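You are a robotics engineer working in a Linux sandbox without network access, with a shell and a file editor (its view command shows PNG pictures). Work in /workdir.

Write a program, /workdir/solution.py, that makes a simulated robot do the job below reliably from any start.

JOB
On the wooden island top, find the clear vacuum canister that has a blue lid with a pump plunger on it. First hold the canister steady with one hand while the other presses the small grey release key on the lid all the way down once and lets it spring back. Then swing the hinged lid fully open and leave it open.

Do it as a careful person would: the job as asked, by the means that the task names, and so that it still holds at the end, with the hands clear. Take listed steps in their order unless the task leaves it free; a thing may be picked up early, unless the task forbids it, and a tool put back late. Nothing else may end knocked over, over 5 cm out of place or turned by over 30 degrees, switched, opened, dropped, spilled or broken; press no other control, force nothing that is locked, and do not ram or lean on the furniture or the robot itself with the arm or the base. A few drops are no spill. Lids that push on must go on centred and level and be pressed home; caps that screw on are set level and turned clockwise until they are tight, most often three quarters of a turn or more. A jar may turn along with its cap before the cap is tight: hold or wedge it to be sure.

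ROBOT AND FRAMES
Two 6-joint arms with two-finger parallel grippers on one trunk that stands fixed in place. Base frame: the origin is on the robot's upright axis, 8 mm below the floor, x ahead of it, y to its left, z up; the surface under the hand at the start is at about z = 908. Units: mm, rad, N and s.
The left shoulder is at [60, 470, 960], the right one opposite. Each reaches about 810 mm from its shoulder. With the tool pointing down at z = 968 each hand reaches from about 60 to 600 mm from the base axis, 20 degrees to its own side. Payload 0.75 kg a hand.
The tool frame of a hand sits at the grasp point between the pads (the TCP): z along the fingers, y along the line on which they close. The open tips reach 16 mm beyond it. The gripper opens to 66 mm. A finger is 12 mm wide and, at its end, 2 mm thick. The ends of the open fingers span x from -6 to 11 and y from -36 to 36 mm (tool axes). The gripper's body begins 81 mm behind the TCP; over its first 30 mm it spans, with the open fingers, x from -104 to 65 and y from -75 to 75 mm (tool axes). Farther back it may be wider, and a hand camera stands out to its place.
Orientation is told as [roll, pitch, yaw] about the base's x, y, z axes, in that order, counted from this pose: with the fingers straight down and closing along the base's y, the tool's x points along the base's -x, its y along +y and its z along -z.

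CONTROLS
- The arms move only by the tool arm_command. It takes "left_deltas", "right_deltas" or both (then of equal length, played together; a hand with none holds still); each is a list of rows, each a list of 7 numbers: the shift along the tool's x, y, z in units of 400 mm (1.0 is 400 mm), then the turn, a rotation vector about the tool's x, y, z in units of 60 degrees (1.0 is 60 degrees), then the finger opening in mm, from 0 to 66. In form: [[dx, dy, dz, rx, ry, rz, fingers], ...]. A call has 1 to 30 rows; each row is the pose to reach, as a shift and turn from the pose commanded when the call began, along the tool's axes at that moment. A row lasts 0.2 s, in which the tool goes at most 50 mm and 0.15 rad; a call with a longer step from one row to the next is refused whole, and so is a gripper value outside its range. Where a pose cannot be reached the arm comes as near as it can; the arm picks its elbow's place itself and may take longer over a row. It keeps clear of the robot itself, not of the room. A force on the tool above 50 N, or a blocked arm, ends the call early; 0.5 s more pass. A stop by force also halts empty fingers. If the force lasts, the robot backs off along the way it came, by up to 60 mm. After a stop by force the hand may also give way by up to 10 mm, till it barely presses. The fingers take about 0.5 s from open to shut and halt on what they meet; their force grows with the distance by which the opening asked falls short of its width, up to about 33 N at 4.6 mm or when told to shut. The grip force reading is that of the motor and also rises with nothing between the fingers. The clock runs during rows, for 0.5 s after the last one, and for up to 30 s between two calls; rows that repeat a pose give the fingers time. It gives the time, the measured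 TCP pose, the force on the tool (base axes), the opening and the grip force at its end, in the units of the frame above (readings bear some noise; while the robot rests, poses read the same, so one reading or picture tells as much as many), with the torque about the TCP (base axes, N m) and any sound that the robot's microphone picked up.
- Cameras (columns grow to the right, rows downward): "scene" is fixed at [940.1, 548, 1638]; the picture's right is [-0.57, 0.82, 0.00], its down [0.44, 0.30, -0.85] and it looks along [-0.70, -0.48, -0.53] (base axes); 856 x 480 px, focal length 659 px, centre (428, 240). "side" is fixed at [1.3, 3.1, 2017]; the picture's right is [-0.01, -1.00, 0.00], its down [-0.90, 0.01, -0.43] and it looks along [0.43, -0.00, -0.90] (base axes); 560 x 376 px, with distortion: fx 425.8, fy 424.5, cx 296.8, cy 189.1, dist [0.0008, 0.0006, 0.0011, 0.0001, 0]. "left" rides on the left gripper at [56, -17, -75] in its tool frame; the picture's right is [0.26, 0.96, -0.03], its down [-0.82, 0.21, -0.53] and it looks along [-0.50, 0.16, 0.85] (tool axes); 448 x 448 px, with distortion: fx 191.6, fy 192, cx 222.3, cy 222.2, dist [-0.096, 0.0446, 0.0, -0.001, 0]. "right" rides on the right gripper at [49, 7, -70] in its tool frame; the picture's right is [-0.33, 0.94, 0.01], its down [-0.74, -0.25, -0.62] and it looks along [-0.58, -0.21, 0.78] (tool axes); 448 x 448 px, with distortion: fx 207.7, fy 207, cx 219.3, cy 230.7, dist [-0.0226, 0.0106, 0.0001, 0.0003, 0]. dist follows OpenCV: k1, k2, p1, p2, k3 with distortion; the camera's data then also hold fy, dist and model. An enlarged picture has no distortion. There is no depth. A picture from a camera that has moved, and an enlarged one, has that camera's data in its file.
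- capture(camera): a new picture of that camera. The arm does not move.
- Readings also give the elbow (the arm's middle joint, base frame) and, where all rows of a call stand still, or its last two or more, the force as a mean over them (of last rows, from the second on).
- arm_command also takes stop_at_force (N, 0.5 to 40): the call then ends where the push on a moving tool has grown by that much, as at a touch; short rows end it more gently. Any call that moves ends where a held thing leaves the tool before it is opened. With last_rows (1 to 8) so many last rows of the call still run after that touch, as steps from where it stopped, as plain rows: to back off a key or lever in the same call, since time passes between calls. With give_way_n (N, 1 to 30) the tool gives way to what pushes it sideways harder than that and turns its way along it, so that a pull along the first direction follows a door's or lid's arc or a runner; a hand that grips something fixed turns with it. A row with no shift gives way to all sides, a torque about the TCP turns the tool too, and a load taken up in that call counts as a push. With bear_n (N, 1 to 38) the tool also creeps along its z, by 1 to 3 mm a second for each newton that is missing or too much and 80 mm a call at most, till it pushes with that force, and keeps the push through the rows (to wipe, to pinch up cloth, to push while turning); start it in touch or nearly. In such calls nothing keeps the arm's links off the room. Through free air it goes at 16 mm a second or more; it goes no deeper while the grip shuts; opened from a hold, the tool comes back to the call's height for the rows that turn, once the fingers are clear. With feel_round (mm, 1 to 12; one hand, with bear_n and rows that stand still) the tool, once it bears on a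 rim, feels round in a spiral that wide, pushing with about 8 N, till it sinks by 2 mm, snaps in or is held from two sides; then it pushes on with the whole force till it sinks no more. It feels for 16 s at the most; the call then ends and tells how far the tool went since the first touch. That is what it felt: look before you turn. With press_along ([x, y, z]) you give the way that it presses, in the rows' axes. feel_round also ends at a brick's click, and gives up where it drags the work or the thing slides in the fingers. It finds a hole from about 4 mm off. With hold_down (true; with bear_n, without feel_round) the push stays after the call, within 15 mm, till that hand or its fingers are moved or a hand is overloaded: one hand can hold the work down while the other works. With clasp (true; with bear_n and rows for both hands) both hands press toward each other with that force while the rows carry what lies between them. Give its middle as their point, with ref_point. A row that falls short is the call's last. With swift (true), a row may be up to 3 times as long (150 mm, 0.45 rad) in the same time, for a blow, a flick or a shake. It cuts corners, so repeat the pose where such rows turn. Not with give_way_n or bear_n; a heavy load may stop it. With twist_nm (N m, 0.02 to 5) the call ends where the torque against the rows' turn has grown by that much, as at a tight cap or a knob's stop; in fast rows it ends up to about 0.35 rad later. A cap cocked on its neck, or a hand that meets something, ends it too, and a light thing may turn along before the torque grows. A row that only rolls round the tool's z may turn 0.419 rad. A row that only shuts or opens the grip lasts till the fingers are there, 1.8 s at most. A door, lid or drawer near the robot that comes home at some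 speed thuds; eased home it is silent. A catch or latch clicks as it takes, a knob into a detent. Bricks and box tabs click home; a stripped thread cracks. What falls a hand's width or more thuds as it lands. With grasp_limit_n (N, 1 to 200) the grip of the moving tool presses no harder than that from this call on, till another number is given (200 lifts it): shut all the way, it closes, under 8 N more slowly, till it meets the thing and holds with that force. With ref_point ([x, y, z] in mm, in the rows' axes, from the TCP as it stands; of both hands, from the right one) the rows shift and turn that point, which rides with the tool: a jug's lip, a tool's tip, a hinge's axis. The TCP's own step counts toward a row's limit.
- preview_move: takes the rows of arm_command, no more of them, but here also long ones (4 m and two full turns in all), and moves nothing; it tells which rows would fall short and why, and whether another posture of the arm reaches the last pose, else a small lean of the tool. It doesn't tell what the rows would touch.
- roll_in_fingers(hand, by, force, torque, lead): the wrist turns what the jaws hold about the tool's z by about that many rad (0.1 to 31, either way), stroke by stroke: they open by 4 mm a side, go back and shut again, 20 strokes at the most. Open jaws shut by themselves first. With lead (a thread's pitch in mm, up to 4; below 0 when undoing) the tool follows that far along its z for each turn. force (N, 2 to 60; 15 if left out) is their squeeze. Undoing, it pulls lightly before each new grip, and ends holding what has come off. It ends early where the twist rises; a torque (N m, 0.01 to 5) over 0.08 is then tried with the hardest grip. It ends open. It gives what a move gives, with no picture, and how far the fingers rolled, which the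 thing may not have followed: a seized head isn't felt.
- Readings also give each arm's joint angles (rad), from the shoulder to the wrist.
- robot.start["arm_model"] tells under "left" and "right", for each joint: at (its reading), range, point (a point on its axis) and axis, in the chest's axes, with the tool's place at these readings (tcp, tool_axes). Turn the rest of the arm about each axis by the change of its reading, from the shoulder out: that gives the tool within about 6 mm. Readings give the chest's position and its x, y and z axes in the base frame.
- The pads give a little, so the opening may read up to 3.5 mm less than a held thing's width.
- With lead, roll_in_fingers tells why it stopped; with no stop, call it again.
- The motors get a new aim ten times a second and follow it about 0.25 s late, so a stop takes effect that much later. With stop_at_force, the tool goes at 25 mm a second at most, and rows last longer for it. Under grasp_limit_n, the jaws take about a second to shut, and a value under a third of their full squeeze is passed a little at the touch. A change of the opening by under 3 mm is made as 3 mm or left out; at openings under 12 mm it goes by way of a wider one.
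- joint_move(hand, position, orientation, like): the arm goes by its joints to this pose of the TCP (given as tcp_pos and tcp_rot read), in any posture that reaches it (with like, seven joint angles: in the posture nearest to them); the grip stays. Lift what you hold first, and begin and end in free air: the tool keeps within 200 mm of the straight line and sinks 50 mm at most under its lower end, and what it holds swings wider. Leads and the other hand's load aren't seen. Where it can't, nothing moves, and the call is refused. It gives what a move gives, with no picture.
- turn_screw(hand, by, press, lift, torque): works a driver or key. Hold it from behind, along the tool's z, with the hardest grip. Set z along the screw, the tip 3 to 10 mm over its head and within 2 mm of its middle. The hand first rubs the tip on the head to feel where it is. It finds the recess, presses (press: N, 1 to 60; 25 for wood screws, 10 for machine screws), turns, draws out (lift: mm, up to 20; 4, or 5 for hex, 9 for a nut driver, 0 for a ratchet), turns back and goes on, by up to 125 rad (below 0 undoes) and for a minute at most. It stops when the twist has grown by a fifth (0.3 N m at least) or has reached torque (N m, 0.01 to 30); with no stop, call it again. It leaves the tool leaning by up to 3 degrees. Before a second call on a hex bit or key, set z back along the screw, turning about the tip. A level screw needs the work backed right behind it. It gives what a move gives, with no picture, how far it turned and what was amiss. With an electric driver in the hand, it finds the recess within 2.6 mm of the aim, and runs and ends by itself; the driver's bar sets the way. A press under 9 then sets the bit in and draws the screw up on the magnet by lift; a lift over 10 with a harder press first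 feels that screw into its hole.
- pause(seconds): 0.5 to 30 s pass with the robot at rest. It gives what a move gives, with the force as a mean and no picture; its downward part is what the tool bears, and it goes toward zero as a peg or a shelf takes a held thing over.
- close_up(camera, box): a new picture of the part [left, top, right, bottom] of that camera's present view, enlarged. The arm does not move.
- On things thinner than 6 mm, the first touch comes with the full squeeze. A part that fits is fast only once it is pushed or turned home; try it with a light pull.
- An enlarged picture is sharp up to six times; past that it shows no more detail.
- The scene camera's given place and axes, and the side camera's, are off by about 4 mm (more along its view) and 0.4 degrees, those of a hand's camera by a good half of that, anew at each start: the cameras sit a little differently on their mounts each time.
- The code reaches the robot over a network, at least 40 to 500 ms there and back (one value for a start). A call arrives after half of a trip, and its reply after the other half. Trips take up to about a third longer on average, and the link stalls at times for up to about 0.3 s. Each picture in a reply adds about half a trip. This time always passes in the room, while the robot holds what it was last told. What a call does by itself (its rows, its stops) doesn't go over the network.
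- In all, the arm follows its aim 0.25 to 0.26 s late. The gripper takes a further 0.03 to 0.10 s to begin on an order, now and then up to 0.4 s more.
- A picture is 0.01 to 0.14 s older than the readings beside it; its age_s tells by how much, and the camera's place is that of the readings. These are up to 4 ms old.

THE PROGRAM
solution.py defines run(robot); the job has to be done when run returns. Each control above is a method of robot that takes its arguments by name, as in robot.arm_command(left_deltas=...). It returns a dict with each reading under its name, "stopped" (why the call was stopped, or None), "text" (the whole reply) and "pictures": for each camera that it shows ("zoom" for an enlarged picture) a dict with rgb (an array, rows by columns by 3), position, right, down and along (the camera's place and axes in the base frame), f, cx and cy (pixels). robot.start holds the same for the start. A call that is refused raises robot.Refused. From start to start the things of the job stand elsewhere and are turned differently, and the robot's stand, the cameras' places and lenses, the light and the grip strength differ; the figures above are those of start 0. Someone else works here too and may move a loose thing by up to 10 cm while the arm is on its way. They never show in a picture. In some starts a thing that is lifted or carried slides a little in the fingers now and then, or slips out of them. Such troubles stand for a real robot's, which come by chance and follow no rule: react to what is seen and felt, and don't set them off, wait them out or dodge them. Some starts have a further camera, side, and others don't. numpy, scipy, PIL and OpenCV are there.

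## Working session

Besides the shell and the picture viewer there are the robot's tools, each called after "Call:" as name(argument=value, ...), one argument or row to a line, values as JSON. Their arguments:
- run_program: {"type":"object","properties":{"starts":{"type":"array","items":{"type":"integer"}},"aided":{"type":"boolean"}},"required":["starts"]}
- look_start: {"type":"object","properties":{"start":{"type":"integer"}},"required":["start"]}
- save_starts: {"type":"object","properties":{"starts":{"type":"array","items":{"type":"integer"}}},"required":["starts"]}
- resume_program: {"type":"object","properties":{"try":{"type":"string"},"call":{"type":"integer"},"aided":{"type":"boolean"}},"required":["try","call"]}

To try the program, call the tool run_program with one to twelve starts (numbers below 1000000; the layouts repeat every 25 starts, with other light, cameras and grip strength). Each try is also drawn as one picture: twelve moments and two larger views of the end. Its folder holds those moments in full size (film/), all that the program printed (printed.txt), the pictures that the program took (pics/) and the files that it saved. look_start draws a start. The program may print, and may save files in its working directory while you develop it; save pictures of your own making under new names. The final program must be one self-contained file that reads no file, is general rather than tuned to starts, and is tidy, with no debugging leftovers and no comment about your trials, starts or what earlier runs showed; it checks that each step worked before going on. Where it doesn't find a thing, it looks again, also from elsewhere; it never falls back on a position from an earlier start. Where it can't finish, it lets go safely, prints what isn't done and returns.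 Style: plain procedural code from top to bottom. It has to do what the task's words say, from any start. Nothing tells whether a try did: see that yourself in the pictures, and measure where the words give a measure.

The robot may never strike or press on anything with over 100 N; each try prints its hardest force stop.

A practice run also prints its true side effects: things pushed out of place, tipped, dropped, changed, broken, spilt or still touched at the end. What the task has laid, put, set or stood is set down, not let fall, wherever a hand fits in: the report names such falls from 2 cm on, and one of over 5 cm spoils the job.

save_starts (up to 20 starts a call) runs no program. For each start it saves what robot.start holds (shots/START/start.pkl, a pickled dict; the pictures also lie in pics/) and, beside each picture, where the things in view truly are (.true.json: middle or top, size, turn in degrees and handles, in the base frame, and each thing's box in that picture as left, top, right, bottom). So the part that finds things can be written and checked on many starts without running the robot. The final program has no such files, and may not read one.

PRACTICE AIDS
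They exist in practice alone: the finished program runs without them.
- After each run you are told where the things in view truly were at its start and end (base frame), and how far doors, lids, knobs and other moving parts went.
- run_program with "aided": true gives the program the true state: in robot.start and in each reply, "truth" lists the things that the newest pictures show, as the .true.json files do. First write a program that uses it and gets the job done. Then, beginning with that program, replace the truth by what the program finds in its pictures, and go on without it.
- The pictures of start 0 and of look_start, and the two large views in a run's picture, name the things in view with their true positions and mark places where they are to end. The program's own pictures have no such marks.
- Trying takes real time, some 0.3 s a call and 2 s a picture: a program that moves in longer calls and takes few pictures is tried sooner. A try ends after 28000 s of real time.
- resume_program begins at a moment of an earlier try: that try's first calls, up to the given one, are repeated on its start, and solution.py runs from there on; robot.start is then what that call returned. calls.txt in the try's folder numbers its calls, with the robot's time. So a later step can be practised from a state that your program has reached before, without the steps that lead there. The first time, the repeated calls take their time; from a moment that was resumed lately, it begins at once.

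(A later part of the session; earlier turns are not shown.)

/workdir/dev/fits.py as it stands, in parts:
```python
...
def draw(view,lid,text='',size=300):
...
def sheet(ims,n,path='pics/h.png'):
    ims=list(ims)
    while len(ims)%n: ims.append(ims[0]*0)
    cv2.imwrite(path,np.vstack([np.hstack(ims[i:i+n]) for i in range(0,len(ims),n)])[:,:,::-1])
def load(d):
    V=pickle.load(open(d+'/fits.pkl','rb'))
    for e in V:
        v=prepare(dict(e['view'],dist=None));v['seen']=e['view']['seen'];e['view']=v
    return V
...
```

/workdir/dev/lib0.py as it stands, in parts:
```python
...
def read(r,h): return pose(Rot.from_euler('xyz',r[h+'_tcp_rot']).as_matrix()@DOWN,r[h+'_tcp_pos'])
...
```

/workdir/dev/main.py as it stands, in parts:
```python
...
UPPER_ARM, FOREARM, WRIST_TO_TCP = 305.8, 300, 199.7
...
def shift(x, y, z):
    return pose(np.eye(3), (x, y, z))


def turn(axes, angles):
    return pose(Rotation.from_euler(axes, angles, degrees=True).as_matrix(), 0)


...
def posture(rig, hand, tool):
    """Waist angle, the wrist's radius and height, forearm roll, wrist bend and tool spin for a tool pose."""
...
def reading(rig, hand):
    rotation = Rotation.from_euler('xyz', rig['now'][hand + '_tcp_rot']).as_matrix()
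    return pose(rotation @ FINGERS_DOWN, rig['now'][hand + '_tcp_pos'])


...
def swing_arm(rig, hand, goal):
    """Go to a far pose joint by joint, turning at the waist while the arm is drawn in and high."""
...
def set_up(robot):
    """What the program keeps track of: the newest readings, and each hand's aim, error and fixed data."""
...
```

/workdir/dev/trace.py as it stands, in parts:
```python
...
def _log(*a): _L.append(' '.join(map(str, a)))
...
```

```bash
cd /workdir && for s in 10 11 12 15 33; do echo == $s; grep "^##" runs/018_start$s/trace.txt | grep -v "plan_" | sed 's/array//g' | cut -c1-150; done; echo; grep "sight\|plan" runs/018_start14/trace.txt | head -12 | cut -c1-170; grep -m1 -B12 -A3 stopped runs/018_start12/trace.txt | cut -c1-190
```

```text
== 10
## spot (([507.2,  21.4, 911.2]), -160.6) [0.87, 0.97] 
## measure_lid [(([507.3,  21.3, 911.2]), -160.6), -0.37] [0.87, 0.95] 
## measure_lid [(([511. ,  18.8, 911.4]), -160.6), -0.44] [0.9, 0.96] ('true', -0.0, [519.0, 21.0, 938.0], -161.0, 0)
## weigh_lip 1.25 [0.91, 0.87] ('true', 9.1, [518.0, 21.0, 938.0], -161.0, 0)
## measure_lid [(([512. ,  18.4, 907.2]), -160.7), 26.12] [0.91, 0.95] ('true', 26.5, [518.0, 21.0, 938.0], -161.0, 0)
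## measure_lid [(([509.9,   9.9, 904.8]), -156.2), 99.87] [0.96, 1.0] ('true', 100.0, [516.0, 11.0, 938.0], -156.0, 0)
== 11
## spot (([475.1,  15. , 901.5]), -55.4) [0.96, 0.94] 
## measure_lid [(([475.3,  15.6, 901. ]), -55.5), 0.03] [0.98, 0.94] 
## measure_lid [(([476.6,  14.3, 900.9]), -55.2), 0.01] [0.98, 0.93] ('true', -0.0, [479.0, 16.0, 945.0], -55.0, 0)
## weigh_lip 1.45 [0.66, 0.65] ('true', 7.2, [479.0, 17.0, 945.0], -55.0, 0)
## measure_lid [(([475.3,  21.8, 909.9]), -55.5), 23.5] [0.9, 0.92] ('true', 23.9, [479.0, 17.0, 945.0], -55.0, 0)
## measure_lid [(([479.6,  21.7, 903.2]), -61.5), 100.34] [1.0, 0.98] ('true', 100.0, [485.0, 28.0, 945.0], -62.0, 0)
== 12
## spot (([469.8, -64.7, 918.5]), 24.5) [0.83, 0.93] 
## measure_lid [(([469.8, -64.6, 918.9]), 24.5), -0.34] [0.85, 0.98] 
## measure_lid [(([470.7, -65. , 918.8]), 23.7), -0.34] [0.87, 0.98] ('true', -0.0, [476.0, -59.0, 940.0], 24.0, 0)
## weigh_lip 5.0 [0.89, 0.95] ('true', 0.1, [474.0, -55.0, 947.0], 24.0, 6)
## measure_lid [(([468.2, -62. , 918.6]), 21.8), -0.21] [0.86, 0.97] ('true', -0.0, [473.0, -56.0, 940.0], 22.0, 0)
## weigh_lip 5.5 [0.91, 0.93] ('true', 0.1, [472.0, -52.0, 947.0], 22.0, 6)
## measure_lid [(([465.3, -58.7, 918.6]), 19.6), -0.29] [0.89, 0.98] ('true', -0.0, [470.0, -53.0, 940.0], 20.0, 0)
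## weigh_lip 5.2 [0.91, 0.92] ('true', 0.1, [469.0, -49.0, 947.0], 20.0, 6)
## measure_lid [(([463.9, -54.6, 918.6]), 18.3), -0.34] [0.88, 0.97] ('true', -0.0, [469.0, -49.0, 940.0], 18.0, 0)
## weigh_lip 5.4 [0.89, 0.93] ('true', 0.1, [468.0, -45.0, 947.0], 19.0, 6)
## measure_lid [(([463. , -49.9, 918.3]), 17.0), -0.3] [0.89, 0.98] ('true', -0.0, [468.0, -44.0, 940.0], 17.0, 0)
## weigh_lip 4.85 [0.92, 0.93] ('true', 0.1, [467.0, -40.0, 947.0], 17.0, 6)
## measure_lid [(([462.3, -45.1, 918.3]), 15.6), -0.33] [0.91, 0.98] ('true', -0.0, [467.0, -39.0, 940.0], 16.0, 0)
## weigh_lip 5.8 [0.9, 0.92] ('true', 0.1, [466.0, -36.0, 948.0], 16.0, 7)
## measure_lid [(([463.6, -40.8, 918.1]), 15.4), -0.43] [0.92, 0.98] ('true', -0.0, [468.0, -35.0, 940.0], 15.0, 0)
## weigh_lip 5.65 [0.9, 0.93] ('true', 0.1, [467.0, -35.0, 949.0], 16.0, 8)
## measure_lid [(([462.6, -45.4, 918. ]), 15.4), -0.25] [0.87, 0.97] ('true', -0.0, [467.0, -39.0, 940.0], 15.0, 0)
## measure_lid [(([462.6, -45.3, 917.9]), 15.4), 2.29] [0.96, 0.98] ('true', 2.6, [467.0, -39.0, 940.0], 15.0, 0)
## measure_lid [(([463.4, -44.9, 915.6]), 15.5), 16.46] [0.83, 0.95] ('true', 16.8, [467.0, -39.0, 940.0], 15.0, 0)
## measure_lid [(([475.2, -62.2, 915.1]), 16.3), 98.92] [0.98, 0.97] ('true', 99.1, [467.0, -39.0, 940.0], 15.0, 0)
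== 15
## spot (([472.5, -15.1, 914.3]), -25.3) [0.91, 0.91] 
## measure_lid [(([472.8, -14.9, 913.7]), -25.3), -0.36] [0.94, 0.94] 
## measure_lid [(([472.8, -14.9, 913.9]), -25.3), -0.27] [0.95, 0.96] ('true', -0.0, [476.0, -13.0, 943.0], -25.0, 0)
## weigh_lip -0.35 [0.9, 0.9] ('true', -0.0, [478.0, -3.0, 943.0], -28.0, 0)
## measure_lid [(([474.5,  -5.9, 915.4]), -28.5), -0.07] [0.43, 0.86] ('true', -0.0, [478.0, -3.0, 943.0], -28.0, 0)
## measure_lid [(([475.1,  -5.7, 913.8]), -28.5), -0.33] [0.85, 0.91] ('true', -0.0, [478.0, -3.0, 943.0], -28.0, 0)
## weigh_lip 1.55 [0.89, 0.75] ('true', 12.8, [478.0, -1.0, 943.0], -29.0, 0)
## measure_lid [(([477.1,  -3. , 908.5]), -29.3), 23.1] [0.7, 0.94] ('true', 23.1, [478.0, -1.0, 943.0], -29.0, 0)
## measure_lid [(([465.3,   0.3, 913.4]), -33.5), 98.93] [1.0, 1.0] ('true', 100.0, [478.0, 8.0, 943.0], -34.0, 0)
== 33
## spot (([468.2, -58.2, 914. ]), 170.5) [0.85, 0.93] 
## measure_lid [(([468.5, -58.2, 914.9]), 170.5), -0.71] [0.88, 0.96] 
## measure_lid [(([464. , -52.8, 914.9]), 173.6), -0.74] [0.95, 0.96] ('true', -0.0, [469.0, -48.0, 933.0], 174.0, 0)
## weigh_lip 5.75 [0.83, 0.8] ('true', 0.0, [467.0, -44.0, 941.0], 172.0, 8)
## measure_lid [(([466.9, -51. , 913.1]), 171.1), -0.47] [0.91, 0.95] ('true', -0.0, [472.0, -46.0, 933.0], 171.0, 0)
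## measure_lid [(([470.6, -49.8, 912.9]), 169.0), -0.37] [0.88, 0.96] ('true', -0.0, [476.0, -45.0, 933.0], 169.0, 0)
## measure_lid [(([469.8, -48.9, 914.7]), 168.9), 2.07] [0.88, 0.96] ('true', 2.6, [475.0, -44.0, 933.0], 169.0, 0)
## measure_lid [(([469.8, -50.7, 912.9]), 169.7), 17.16] [0.9, 0.96] ('true', 17.5, [475.0, -46.0, 933.0], 170.0, 0)
## measure_lid [(([476.5, -59.6, 907.1]), 174.1), 99.68] [0.91, 0.41] ('true', 100.0, [468.0, -54.0, 933.0], 175.0, 0)

## plan_release [4.48, 'right', (array([-68.4, -20.8,  89.3]), -81.3), 'left', (array([ 50.7, -28.9, 111.8]), -22.8)] [0.79, 0.97] 
  sight right True 0.89 E [-2.3 -5.  28.6] [ 2.  -2.2  6.2]
  sight right True 0.91 E [ 3.3 -8.3 31.3] [ 1.6 -2.3  7.1]
  sight left True 0.84 E [-5.6 -7.5 21. ] [ 2.3 -2.5 -2.6]
  sight left True 0.91 E [-6.6 -9.7 24.2] [ 2.6 -2.5 -2.7]
## plan_lift [3.2, 'right', (-45, 25, 45, 180, -15, 0)] [0.8, 0.96] ('true', -0.0, [399.0, 72.0, 949.0], 45.0, 0)
  sight right False 0.42 E [0. 0. 0.] [0. 0. 0.]
## plan_lift [3.2, 'right', (-45, 25, 45, 180, -15, 0)] [0.81, 0.96] ('true', -0.0, [399.0, 72.0, 949.0], 45.0, 0)
  sight right False 0.38 E [0. 0. 0.] [0. 0. 0.]
## plan_lift [3.2, 'right', (-45, 25, 45, 180, -15, 0)] [0.81, 0.96] ('true', -0.0, [399.0, 72.0, 949.0], 45.0, 0)
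  sight right False 0.38 E [0. 0. 0.] [0. 0. 0.]
## plan_lift [3.2, 'right', (-45, 25, 45, 180, -15, 0)] [0.8, 0.96] ('true', -0.0, [399.0, 72.0, 949.0], 45.0, 0)
132.8 r move_b<weigh_<g 1 [-49.1 -69.7  77.4] [-44.6 -41.5 136.9] F [  1   2 -16] op 66.0 0.7 key -0.0 lid 0.1 [476.0, -59.0, 941.0] 24.0 0 
133.6 r move_b<weigh_<g 1 [-49.4 -69.5  81. ] [-44.9 -41.2 140.5] F [  1   2 -17] op 66.0 0.7 key -0.0 lid 0.1 [475.0, -58.0, 942.0] 24.0 2 
134.4 r move_b<weigh_<g 1 [-49.3 -69.6  84.2] [-44.9 -41.3 143.6] F [  1   2 -16] op 66.0 0.6 key -0.0 lid 0.1 [475.0, -57.0, 943.0] 24.0 2 
135.3 r move_b<weigh_<g 1 [-49.2 -69.4  86.6] [-44.8 -41.1 146.1] F [  0   1 -15] op 66.0 1.1 key -0.0 lid 0.1 [475.0, -57.0, 944.0] 24.0 3 
136.1 r move_b<weigh_<g 1 [-49.4 -69.8  89.8] [-45.2 -41.5 149.2] F [  0   1 -15] op 66.0 1.3 key -0.0 lid 0.1 [475.0, -56.0, 945.0] 24.0 4 
136.9 r move_b<weigh_<g 1 [-49.2 -69.9  93.2] [-45.1 -41.5 152.7] F [  2   1 -15] op 66.0 1.1 key -0.0 lid 0.1 [474.0, -56.0, 946.0] 24.0 5 
137.9 r move_b<weigh_<g 1 [-49.4 -69.6  96.1] [-45.3 -41.2 155.5] F [  1   1 -16] op 66.0 0.9 key -0.0 lid 0.1 [474.0, -55.0, 947.0] 24.0 6 
## weigh_lip 5.0 [0.89, 0.95] ('true', 0.1, [474.0, -55.0, 947.0], 24.0, 6)
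138.9 r move_b<lower_<swing_ 2 [-49.  -75.5 104.7] [-45.8 -47.6 164.1] F [ 0  1 -8] op 65.7 0.0 key -0.0 lid -0.0 [473.0, -56.0, 940.0] 22.0 0 
140.2 r follow<settle<lower_ 3 [-43.8 -73.5  94.6] [-47.4 -46.  154.2] F [2 0 6] op 65.7 0.0 key -0.0 lid -0.0 [473.0, -56.0, 940.0] 22.0 0 
142.2 r move_b<settle<lower_ 7 [-40.5 -73.3  93.4] [-46.  -48.3 151.2] F [-3 -2 22] op 63.2 0.0 key -0.0 lid -0.0 [473.0, -56.0, 940.0] 22.0 0 
144.2 r move_b<settle<lower_ 7 [-41.2 -74.3  92.5] [-48.7 -51.  148.8] F [-12  -7  36] op 61.4 0.0 key -0.0 lid -0.0 [473.0, -56.0, 940.0] 22.0 0 
145.9 r move_b<settle<lower_ 6 [-41.6 -74.7  93.1] [-50.7 -51.4 152.6] F [-5 -3  1] op 64.5 0.0 key -0.0 lid -0.0 [473.0, -56.0, 940.0] 22.0 0 {'stopped': 'stopped in row 6 (right hand): the
147.7 r follow<clear_ 6 [ -74.9 -126.   135.7] [ -82.3 -102.2  196.8] F [ 0  1 -9] op 66.0 0.0 key -0.0 lid -0.0 [473.0, -56.0, 940.0] 22.0 0 {'stops so far': '1, the hardest at 50 N'}
152.0 r follow<swing_<clear_ 18 [-339.  -328.9  223.1] [-312.4 -268.5  224.5] F [ 2  1 -9] op 66.0 0.1 key -0.0 lid -0.0 [473.0, -56.0, 940.0] 22.0 0 {'stops so far': '1, the hardest at 50 N
## measure_lid [(array([468.2, -62. , 918.6]), 21.8), -0.21] [0.86, 0.97] ('true', -0.0, [473.0, -56.0, 940.0], 22.0, 0)
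```

```bash
cd /workdir && cat > dev/e10.py <<'E'

def joints_for(rig, hand, tool):
    waist, radius, height, *wrist = posture(rig, hand, tool)
    span = np.hypot(radius, height)
    up = np.arctan2(height, radius) + np.arccos((span ** 2 + UPPER_ARM ** 2 - FOREARM ** 2) / (2 * span * UPPER_ARM))
    elbow = np.arccos((span ** 2 - UPPER_ARM ** 2 - FOREARM ** 2) / (2 * FOREARM * UPPER_ARM))
    return np.r_[waist, np.degrees([up, elbow]), wrist]

def fk(rig, hand, q):
    return (shift(*rig['shoulder'][hand]) @ turn('ZY', (q[0], -q[1])) @ shift(UPPER_ARM, 0, 0) @ turn('y', q[2]) @ shift(FOREARM, 0, 0)
            @ turn('y', 90) @ turn('ZYZ', q[3:]) @ shift(0, 0, WRIST_TO_TCP))

_send0 = send
def send(rig, hand, steps, **o):
    _send0(rig, hand, steps, **o)
    rig['aim'][hand] = rig['aim'][hand] @ steps[-1]

def run(robot):
    rig = set_up(robot); rig['aim'] = dict(rig['home'])
    hand = 'left'
    for goal in (shift(330, 250, 1080) @ turn('ZYZ', (-20, 120, 60)), ):
        swing_arm(rig, hand, goal)
        _log('J q', np.round(joints_for(rig, hand, reading(rig, hand)), 1), np.round(np.degrees(rig['now']['left_joint angles']), 1))
        for size in (1, 1, 1, 1, 1, 1, 1, 1, 0.3, 0.3, 4, -1, -1, -1, -1, -1, -1, -1, -1, -0.3, -0.3, -0.3, -4, -4, 8, 0, 0, -8):
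            q0 = joints_for(rig, hand, reading(rig, hand)); c = joints_for(rig, hand, rig['aim'][hand])
            n = int(abs(size) / 2) + 1
            send(rig, hand, [inv(rig['aim'][hand]) @ fk(rig, hand, c + np.array([.5, .5, .7, 1, 1, 1]) * size * k / n) for k in range(1, n + 1)])
            q = joints_for(rig, hand, reading(rig, hand))
            _log('J', size, 'went', np.round(q - q0, 2), 'lead', np.round(joints_for(rig, hand, rig['aim'][hand]) - q, 2))
E
cat dev/main.py dev/e10.py dev/trace.py > solution.py; cat dev/fits.py | head -30
```

```text
import sys,pickle
exec(open('dev/main.py').read())
def draw(view,lid,text='',size=300):
    im=view['rgb'].copy();im[view['seen']==0]=im[view['seen']==0]//4*3+np.uint8([40,40,0])
    _,pts,nor=expect(view,lid)
    if len(pts):
        px=project(view,apply(lid,pts));off,cl=border_offsets(view,view['tint'],6,px,nor,4)
        for p,o,c in zip(px,off,cl): cv2.circle(im,tuple(map(int,p*8)),8,(0,255,0) if c and abs(o)<1.5 else (255,0,0),-1,cv2.LINE_AA,3)
    h,w=im.shape[:2]
    if w>h: im=im[:,(w-h)//2:(w+h)//2]
    im=cv2.resize(im,(size,size),interpolation=cv2.INTER_AREA)
    cv2.putText(im,text,(5,size-8),0,.5,(255,255,255),1,cv2.LINE_AA)
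    return im
def sheet(ims,n,path='pics/h.png'):
    ims=list(ims)
    while len(ims)%n: ims.append(ims[0]*0)
    cv2.imwrite(path,np.vstack([np.hstack(ims[i:i+n]) for i in range(0,len(ims),n)])[:,:,::-1])
def load(d):
    V=pickle.load(open(d+'/fits.pkl','rb'))
    for e in V:
        v=prepare(dict(e['view'],dist=None));v['seen']=e['view']['seen'];e['view']=v
    return V
if __name__=='__main__':
    sheet([draw(e['view'],e['lid'],f"{d.split('start')[1]}.{i} {e['score']:.2f}") for d in sys.argv[1:] for i,e in enumerate(load(d))],6)
```

Call:
run_program(
  starts=[11,15],
  aided=true,
)

```text
start 11: the program ran to its end; ended at 36 s after 29 calls; force stops 0; side effects: vacuum box lid was not taken as far as it goes; picture: runs/019_start11/film.png
truly, at the start (base frame, mm): vacuum canister middle [478.0, 18.0, 945.0], turned -55.0 degrees; vacuum release key middle [473.0, -46.0, 1000.0], slid to -0.0 (shut 0.0, open 3.0); vacuum canister lid middle [473.0, 14.0, 993.0], turned to -0.0 degrees (shut 0.0, open 100.0); kitchen scale tare button middle [608.0, -535.0, 924.0], slid to -0.0 (shut 0.0, open 2.0); green shaker lid middle [684.0, -288.0, 1096.0], turned -97.0 degrees
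truly, at the end (base frame, mm): vacuum canister middle [478.0, 18.0, 945.0], turned -55.0 degrees; vacuum release key middle [473.0, -46.0, 1000.0], slid to -0.0 (shut 0.0, open 3.0); vacuum canister lid middle [473.0, 14.0, 993.0], turned to -0.0 degrees (shut 0.0, open 100.0); vacuum pump plunger middle [478.0, 18.0, 1092.0], slid to -0.0 (shut 0.0, open 40.0); kitchen scale tare button middle [608.0, -535.0, 924.0], slid to -0.0 (shut 0.0, open 2.0); green shaker lid middle [684.0, -288.0, 1096.0], turned -97.0 degrees; island left drawer middle [593.0, 90.0, 762.0], slid to 0.0 (shut 0.0, open 300.0)
truly, parts that move: vacuum release key slides from 0 (shut) to 3 (open) mm: -0 at the start, -0 to -0 on the way, -0 at the end; vacuum canister lid turns from 0 (shut) to 100 (open) degrees: -0 at the start, -0 to -0 on the way, -0 at the end; kitchen scale tare button slides from 0 (shut) to 2 (open) mm: -0 at the start, -0 to -0 on the way, -0 at the end; vacuum pump plunger slides from 0 (shut) to 40 (open) mm: -0 at the start, -0 to -0 on the way, -0 at the end; island left drawer slides from 0 (shut) to 300 (open) mm: 0 at the start, 0 to 0 on the way, 0 at the end

start 15: the program ran to its end; ended at 34 s after 29 calls; force stops 0; side effects: vacuum box lid was not taken as far as it goes; picture: runs/019_start15/film.png
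truly, at the start (base frame, mm): vacuum canister middle [476.0, -13.0, 943.0], turned -25.0 degrees; vacuum release key middle [504.0, -70.0, 998.0], slid to -0.0 (shut 0.0, open 3.0); vacuum canister lid middle [473.0, -18.0, 991.0], turned to -0.0 degrees (shut 0.0, open 100.0); green shaker lid middle [681.0, -407.0, 1094.0], turned -86.0 degrees; green shaker bottle middle [681.0, -407.0, 985.0], turned -86.0 degrees
truly, at the end (base frame, mm): vacuum canister middle [476.0, -13.0, 943.0], turned -25.0 degrees; vacuum release key middle [504.0, -70.0, 998.0], slid to -0.0 (shut 0.0, open 3.0); vacuum canister lid middle [473.0, -18.0, 991.0], turned to -0.0 degrees (shut 0.0, open 100.0); vacuum pump plunger middle [476.0, -13.0, 1090.0], slid to -0.0 (shut 0.0, open 40.0); green shaker lid middle [681.0, -407.0, 1094.0], turned -86.0 degrees; green shaker bottle middle [681.0, -407.0, 985.0], turned -86.0 degrees
truly, parts that move: vacuum release key slides from 0 (shut) to 3 (open) mm: -0 at the start, -0 to -0 on the way, -0 at the end; vacuum canister lid turns from 0 (shut) to 100 (open) degrees: -0 at the start, -0 to -0 on the way, -0 at the end; vacuum pump plunger slides from 0 (shut) to 40 (open) mm: -0 at the start, -0 to -0 on the way, -0 at the end
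```

```bash
cd /workdir && grep "^J" runs/019_start11/trace.txt | tr -s ' '; echo;  grep "^J" runs/019_start15/trace.txt | sed -n '1p;7,12p;19,29p' | tr -s ' '; python3 - <<'E'
exec(open('dev/fits.py').read().replace("__name__=='__main__'","False"))
V=load('runs/018_start14')
idx=[i for i,e in enumerate(V) if e['view']['rgb'].shape[0]==e['view']['rgb'].shape[1]][4:5]
print(idx)
sheet([draw(V[i]['view'],V[i][k],k,448) for i in idx for k in ('guess','lid')],2)
E
```

```text
J q [-56.2 107.9 122.2 58.3 37.8 -12.1] [ 56.1 -29.1 0. 133.4 -58.3 37.8 11.9]
J 1 went [0.25 0.41 0.5 0.26 0.26 1.63] lead [ 0.17 0.92 0.2 0.12 0.26 -0.23]
J 1 went [0.36 0.36 0.52 1.17 1.46 0.81] lead [ 0.31 1.07 0.38 -0.06 -0.2 -0.04]
J 1 went [0.42 0.74 0.89 1. 0.83 1.08] lead [ 0.39 0.83 0.19 -0.06 -0.04 -0.12]
J 1 went [0.76 0.53 0.89 1.12 0.86 0.85] lead [ 0.13 0.8 0. -0.18 0.11 0.04]
J 1 went [0.19 0.4 0.49 0.98 1.19 0.74] lead [ 0.44 0.91 0.22 -0.16 -0.08 0.3 ]
J 1 went [0.5 0.7 0.82 1.08 1.09 1.17] lead [ 0.43 0.71 0.09 -0.24 -0.17 0.13]
J 1 went [0.35 0.31 0.63 1.1 1.04 0.68] lead [ 0.58 0.9 0.17 -0.33 -0.21 0.45]
J 1 went [0.57 0.54 0.83 1.27 0.8 0.85] lead [ 0.51 0.86 0.03 -0.6 -0.01 0.59]
J 0.3 went [0.42 0.2 0.22 0.06 0.25 0.59] lead [ 0.24 0.81 0.02 -0.36 0.04 0.31]
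J 0.3 went [0.05 0.09 0.13 0.34 0.25 0.19] lead [ 0.34 0.87 0.09 -0.4 0.09 0.42]
J 4 went [1.68 1.99 2.69 3.87 4.39 3.8 ] lead [ 0.66 0.88 0.21 -0.26 -0.3 0.62]
J -1 went [ 0.04 -0. 0.01 -0.73 -0.67 -0.56] lead [ 0.11 0.38 -0.51 -0.53 -0.63 0.17]
J -1 went [-0.44 -0.04 -0.67 -1.27 -1. -0.36] lead [ 0.05 -0.08 -0.54 -0.26 -0.63 -0.46]
J -1 went [-0.55 -0.27 -0.57 -0.3 -0.99 -1.48] lead [ 0.1 -0.31 -0.67 -0.96 -0.65 0.02]
J -1 went [-0.69 -0.31 -0.75 -1.34 -0.83 -0.68] lead [ 0.29 -0.49 -0.61 -0.62 -0.82 -0.31]
J -1 went [-0.67 -0.79 -0.85 -0.72 -0.78 -1.64] lead [ 0.46 -0.21 -0.46 -0.9 -1.04 0.33]
J -1 went [-0.24 -0.25 -0.38 -1.01 -1.29 -0.91] lead [ 0.2 -0.46 -0.78 -0.89 -0.75 0.25]
J -1 went [-0.48 -0.71 -0.85 -0.92 -1.21 -1. ] lead [ 0.18 -0.25 -0.62 -0.97 -0.54 0.25]
J -1 went [-0.37 -0.38 -0.57 -1.16 -1.16 -1.01] lead [ 0.05 -0.36 -0.75 -0.81 -0.38 0.27]
J -0.3 went [-0.45 -0.25 -0.32 -0.33 -0.15 -0.62] lead [ 0.35 -0.26 -0.65 -0.78 -0.54 0.59]
J -0.3 went [-0.26 -0.11 -0.13 -0.11 -0.07 -0.73] lead [ 0.45 -0.3 -0.72 -0.97 -0.77 1.02]
J -0.3 went [-0.02 -0.23 -0.46 -0.63 -0.4 0.54] lead [ 0.33 -0.22 -0.47 -0.64 -0.67 0.18]
J -4 went [-1.94 -1.85 -2.47 -3.47 -3.95 -4.44] lead [ 0.26 -0.36 -0.79 -1.18 -0.72 0.61]
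J -4 went [-1.76 -2.09 -2.97 -4.42 -4.24 -3.76] lead [ 0.03 -0.28 -0.63 -0.75 -0.48 0.38]
J 8 went [3.41 2.69 4.87 7.86 7.64 7.45] lead [ 0.61 1.04 0.11 -0.62 -0.12 0.92]
J 0 went [0.13 0.07 0.02 0.1 0.14 0.16] lead [ 0.48 0.97 0.08 -0.71 -0.26 0.77]
J 0 went [0. 0. 0. 0. 0. 0.] lead [ 0.48 0.97 0.08 -0.71 -0.26 0.77]
J -8 went [-3.88 -2.81 -4.83 -7.42 -7.29 -8.11] lead [ 0.37 -0.22 -0.69 -1.29 -0.97 0.88]

J q [-56.1 108.2 122. 57.8 38.2 -12. ] [ 56.2 -29.4 0. 133.2 -57.9 38.3 12. ]
J 1 went [0.75 0.48 0.63 0.75 0.87 1.36] lead [ 0.49 0.92 0.34 -0.27 -0.29 0.51]
J 1 went [0.49 0.58 0.61 0.69 0.84 1.21] lead [ 0.5 0.83 0.44 0.04 -0.13 0.31]
J 1 went [0.34 0.38 0.68 1.08 1.24 0.87] lead [ 0.66 0.95 0.45 -0.04 -0.37 0.44]
J 0.3 went [0.14 0.17 0.27 0.62 0.49 0.14] lead [ 0.67 0.93 0.39 -0.36 -0.57 0.6 ]
J 0.3 went [ 0.24 0.29 0.24 0.12 -0.06 0.65] lead [ 0.57 0.79 0.37 -0.19 -0.2 0.25]
J 4 went [2.26 2.21 2.87 3.69 3.94 4.11] lead [ 0.31 0.57 0.3 0.12 -0.14 0.14]
J -1 went [-0.4 -0.5 -0.72 -1.06 -1.12 -0.95] lead [ 0.05 -0.51 -0.73 -0.63 -0.57 -0.18]
J -1 went [-0.59 -0.59 -0.85 -1.03 -0.98 -1.14] lead [ 0.14 -0.42 -0.58 -0.6 -0.59 -0.03]
J -0.3 went [-0.19 -0.2 -0.15 -0.18 -0.25 -0.17] lead [ 0.18 -0.36 -0.64 -0.72 -0.64 -0.16]
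J -0.3 went [-0.11 -0.11 -0.22 -0.63 -0.62 -0.3 ] lead [ 0.14 -0.4 -0.63 -0.39 -0.32 -0.16]
J -0.3 went [-0.1 -0.36 -0.41 -0.3 -0.1 -0.22] lead [ 0.09 -0.19 -0.43 -0.39 -0.52 -0.23]
J -4 went [-2.25 -1.99 -2.61 -3.15 -3.38 -4.81] lead [ 0.34 -0.2 -0.62 -1.23 -1.14 0.57]
J -4 went [-1.87 -1.89 -2.69 -4.22 -4.26 -3.64] lead [ 0.21 -0.31 -0.73 -1.02 -0.88 0.21]
J 8 went [3.1 2.51 4.23 7.44 7.87 6.98] lead [ 1.12 1.18 0.64 -0.46 -0.75 1.23]
J 0 went [ 0.06 0.03 0.01 -0.04 -0.01 0.11] lead [ 1.06 1.16 0.63 -0.42 -0.74 1.12]
J 0 went [0. 0. 0. 0. 0. 0.] lead [ 1.06 1.16 0.63 -0.42 -0.74 1.12]
J -8 went [-3.29 -2.68 -4.12 -6.76 -7.92 -8.2 ] lead [ 0.34 -0.16 -0.85 -1.66 -0.81 1.32]
[10]
```

View /workdir/pics/h.png

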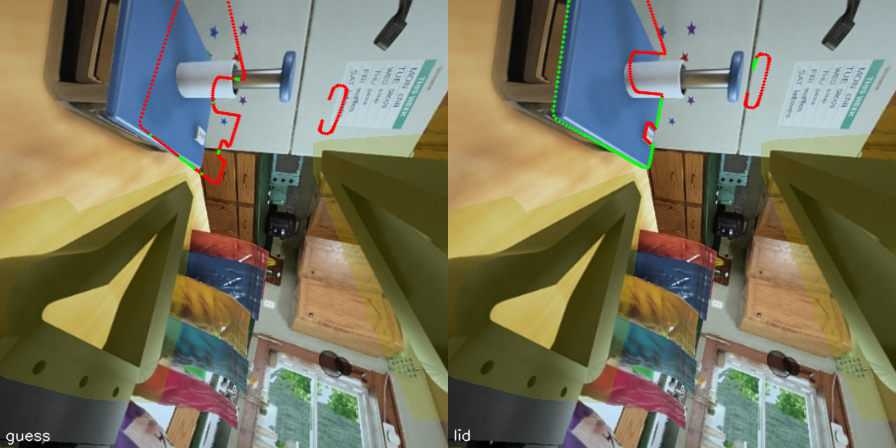

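```bash
cd /workdir && awk '/plan_lift/{n++} n==1' runs/018_start15/trace.txt | cut -c1-150 | sed 's/key -0.0 //; s/op 66.0//' | head -42
```

```text
## plan_lift [2.21, 'right', (-45, 15, -15, 180, 15, 0)] [0.95, 0.96] ('true', -0.0, [476.0, -13.0, 943.0], -25.0, 0)
93.6 r follow<swing_<come_n 24 [ -33.3 -131.5  142.3] [ -34.8 -114.4  206. ] F [2 0 7] op 65.9 0.2 lid -0.0 [476.0, -13.0, 943.0] -25.0 0 
94.6 r follow<settle<come_n 1 [ -28.7 -128.8  131.6] [ -28.3 -110.9  195. ] F [-12  -3   0] op 65.9 0.1 lid -0.0 [476.0, -13.0, 943.0] -25.0 
  sight right True 0.9 E [-5.5  4.2 -3. ] [ 3.  -0.3 -6. ]
96.6 r follow<settle<come_n 5 [-40.2 -96.6  75.1] [-40.5 -80.  138.9] F [4 1 6] op 65.9 0.1 lid -0.0 [476.0, -13.0, 943.0] -25.0 0 
97.7 r move_b<settle<come_n 2 [-45.  -96.5  71.7] [-45.2 -80.  135.5] F [3 1 6] op 65.9 0.0 lid -0.0 [476.0, -13.0, 943.0] -25.0 0 
  sight right True 0.9 E [-11.6   6.3  -4.7] [ 3.7 -0.3 -6.1]
99.0 r follow<settle<come_n 1 [-50.1 -99.5  66.5] [-49.4 -82.2 130.1] F [-13  -5   1] op 65.9 0.1 lid -0.0 [476.0, -13.0, 943.0] -25.0 0 
100.1 r move_b<settle<come_n 2 [-44.7 -98.   71.4] [-44.  -80.6 135. ] F [-12  -5   2] op 65.9 0.0 lid -0.0 [476.0, -13.0, 943.0] -25.0 0 
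101.2 r follow<settle<reach_ 2 [-44.4 -78.2  62.4] [-44.2 -61.1 126.1] F [-11  -9   0] op 65.9 0.0 lid -0.0 [476.0, -13.0, 943.0] -25.0 0 
102.1 r follow<settle<swing_ 1 [-44.2 -67.2  53. ] [-44.1 -50.1 116.7] F [-11  -9   2] op 65.9 0.1 lid -0.0 [476.0, -13.0, 943.0] -25.0 0 
103.0 r move_b<weigh_<g 1 [-44.3 -66.8  52.9] [-44.  -49.4 116.4] F [-8 -6  0] op 65.9 0.1 lid -0.0 [476.0, -13.0, 943.0] -25.0 0 
104.0 r move_b<weigh_<g 1 [-45.1 -66.9  52.6] [-44.6 -49.2 116.1] F [-8 -4 -2] op 65.9 0.0 lid -0.0 [476.0, -13.0, 943.0] -25.0 0 
104.9 r move_b<weigh_<g 1 [-44.9 -66.2  53.7] [-44.4 -48.3 117.2] F [-6 -4 -4] op 65.9 0.0 lid -0.0 [476.0, -13.0, 943.0] -25.0 0 
105.8 r move_b<weigh_<g 1 [-44.9 -66.2  53.5] [-44.1 -48.1 116.8] F [-4 -3 -5] op 65.9 0.0 lid -0.0 [476.0, -13.0, 943.0] -25.0 0 
106.8 r move_b<weigh_<g 1 [-45.3 -66.9  52.5] [-44.3 -48.3 115.8] F [-3 -2 -8] op 65.9 0.0 lid -0.0 [476.0, -13.0, 943.0] -25.0 0 
107.7 r move_b<weigh_<g 1 [-45.4 -67.1  53.2] [-44.3 -48.2 116.3] F [-1  0 -9] op 65.9 0.1 lid -0.0 [476.0, -13.0, 943.0] -25.0 0 
108.6 r move_b<weigh_<g 1 [-45.2 -66.9  55.7] [-44.  -48.  118.8] F [ 0  0 -9] op 65.9 0.0 lid -0.0 [476.0, -13.0, 943.0] -25.0 0 
109.5 r move_b<weigh_<g 1 [-45.3 -66.5  58.7] [-44.1 -47.6 121.8] F [  0  -1 -10] op 65.9 0.2 lid -0.0 [476.0, -13.0, 943.0] -25.0 0 
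110.5 r move_b<weigh_<g 1 [-44.9 -66.3  61.6] [-43.6 -47.4 124.7] F [  0   0 -10] op 65.9 0.0 lid -0.0 [476.0, -13.0, 943.0] -25.0 0 
111.5 r move_b<weigh_<g 1 [-45.6 -66.8  64.9] [-44.4 -47.9 128. ] F [-1 -1 -9] op 65.9 0.0 lid -0.0 [476.0, -13.0, 943.0] -25.0 0 
112.4 r move_b<weigh_<g 1 [-45.1 -67.1  67.7] [-43.9 -48.3 130.8] F [ -1  -1 -10] op 65.9 0.2 lid -0.0 [476.0, -13.0, 943.0] -25.0 0 
113.3 r move_b<weigh_<g 1 [-45.  -67.   69.9] [-43.8 -48.1 133. ] F [ 1 -2 -9] op 65.9 0.0 lid -0.0 [476.0, -13.0, 943.0] -25.0 0 
114.2 r move_b<weigh_<g 1 [-45.  -67.   73.5] [-43.8 -48.1 136.6] F [ 0  0 -9] op 65.9 0.0 lid -0.0 [476.0, -13.0, 943.0] -25.0 0 
115.1 r move_b<weigh_<g 1 [-45.  -66.9  75.2] [-43.8 -47.8 138.2] F [ -1   0 -10] op 65.9 0.4 lid -0.0 [476.0, -13.0, 943.0] -25.0 0 
116.0 r move_b<weigh_<g 1 [-45.1 -67.4  75.3] [-44.  -48.1 138.3] F [  2   1 -11] op 65.9 0.2 lid 0.0 [476.0, -13.0, 943.0] -25.0 0 
117.0 r move_b<weigh_<g 1 [-45.2 -67.6  75.4] [-43.9 -47.9 138.3] F [  0  -1 -13] op 65.9 0.3 lid 0.1 [476.0, -13.0, 943.0] -25.0 0 
117.9 r move_b<weigh_<g 1 [-45.3 -67.6  75.5] [-44.  -47.4 138.3] F [  4   0 -14] op 65.9 0.6 lid 0.1 [476.0, -13.0, 943.0] -25.0 0 
118.8 r move_b<weigh_<g 1 [-44.7 -68.   76.9] [-43.6 -47.7 139.6] F [  2   0 -15] op 65.9 0.1 lid 0.1 [476.0, -13.0, 943.0] -25.0 1 
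119.8 r move_b<weigh_<g 1 [-45.  -68.1  79.5] [-43.9 -47.8 142.2] F [  1   0 -16] op 65.9 0.3 lid 0.2 [476.0, -12.0, 944.0] -25.0 1 
120.8 r move_b<weigh_<g 1 [-44.7 -67.5  82.3] [-43.5 -47.2 145. ] F [  0   0 -16] op 65.9 0.1 lid 0.2 [477.0, -12.0, 945.0] -25.0 3 
121.7 r move_b<weigh_<g 1 [-44.5 -67.6  84.5] [-43.4 -47.3 147.2] F [  1   0 -16] op 65.9 0.5 lid 0.2 [477.0, -11.0, 946.0] -25.0 3 
122.6 r move_b<weigh_<g 1 [-44.8 -67.9  88.1] [-43.7 -47.6 150.7] F [  2   0 -16] op 65.9 0.6 lid 0.2 [478.0, -11.0, 948.0] -25.0 5 
123.5 r move_b<weigh_<g 1 [-44.4 -67.3  97.7] [-43.4 -47.6 160.6] F [ 2  0 -8] op 65.9 0.1 lid 0.0 [478.0, -4.0, 943.0] -28.0 0 
124.5 r move_b<weigh_<g 1 [-44.7 -67.3 106.4] [-43.6 -48.3 169.5] F [ 2 -1 -9] op 65.9 0.0 lid -0.0 [478.0, -3.0, 943.0] -28.0 0 
125.4 r move_b<weigh_<g 1 [-44.7 -67.3 109.8] [-43.6 -48.3 172.9] F [ 1 -1 -9] op 65.9 0.1 lid -0.0 [478.0, -3.0, 943.0] -28.0 0 
## weigh_lip -0.35 [0.9, 0.9] ('true', -0.0, [478.0, -3.0, 943.0], -28.0, 0)
126.5 r follow<swing_ 2 [-43.4 -64.3 114.3] [-44.8 -49.7 178.6] F [7 6 2] op 65.9 0.1 lid -0.0 [478.0, -3.0, 943.0] -28.0 0 
127.4 r follow<swing_ 1 [-45.2 -65.9 112.3] [-45.5 -51.6 176.6] F [7 5 3] op 65.9 0.0 lid -0.0 [478.0, -3.0, 943.0] -28.0 0 
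128.3 r follow<swing_ 1 [-46.6 -66.  113.5] [-45.8 -51.3 177.8] F [-7 -5 -4] op 65.9 0.0 lid -0.0 [478.0, -3.0, 943.0] -28.0 0 
129.5 r follow<swing_ 2 [-43.8 -60.9 125. ] [-43.5 -47.1 189.4] F [-5 -4 -4] op 65.9 0.1 lid -0.0 [478.0, -3.0, 943.0] -28.0 0 
130.6 r follow<swing_ 2 [-44.9 -56.8 131. ] [-44.4 -43.2 195.4] F [ 0 -2 -7] op 65.9 0.1 lid -0.0 [478.0, -3.0, 943.0] -28.0 0 
```

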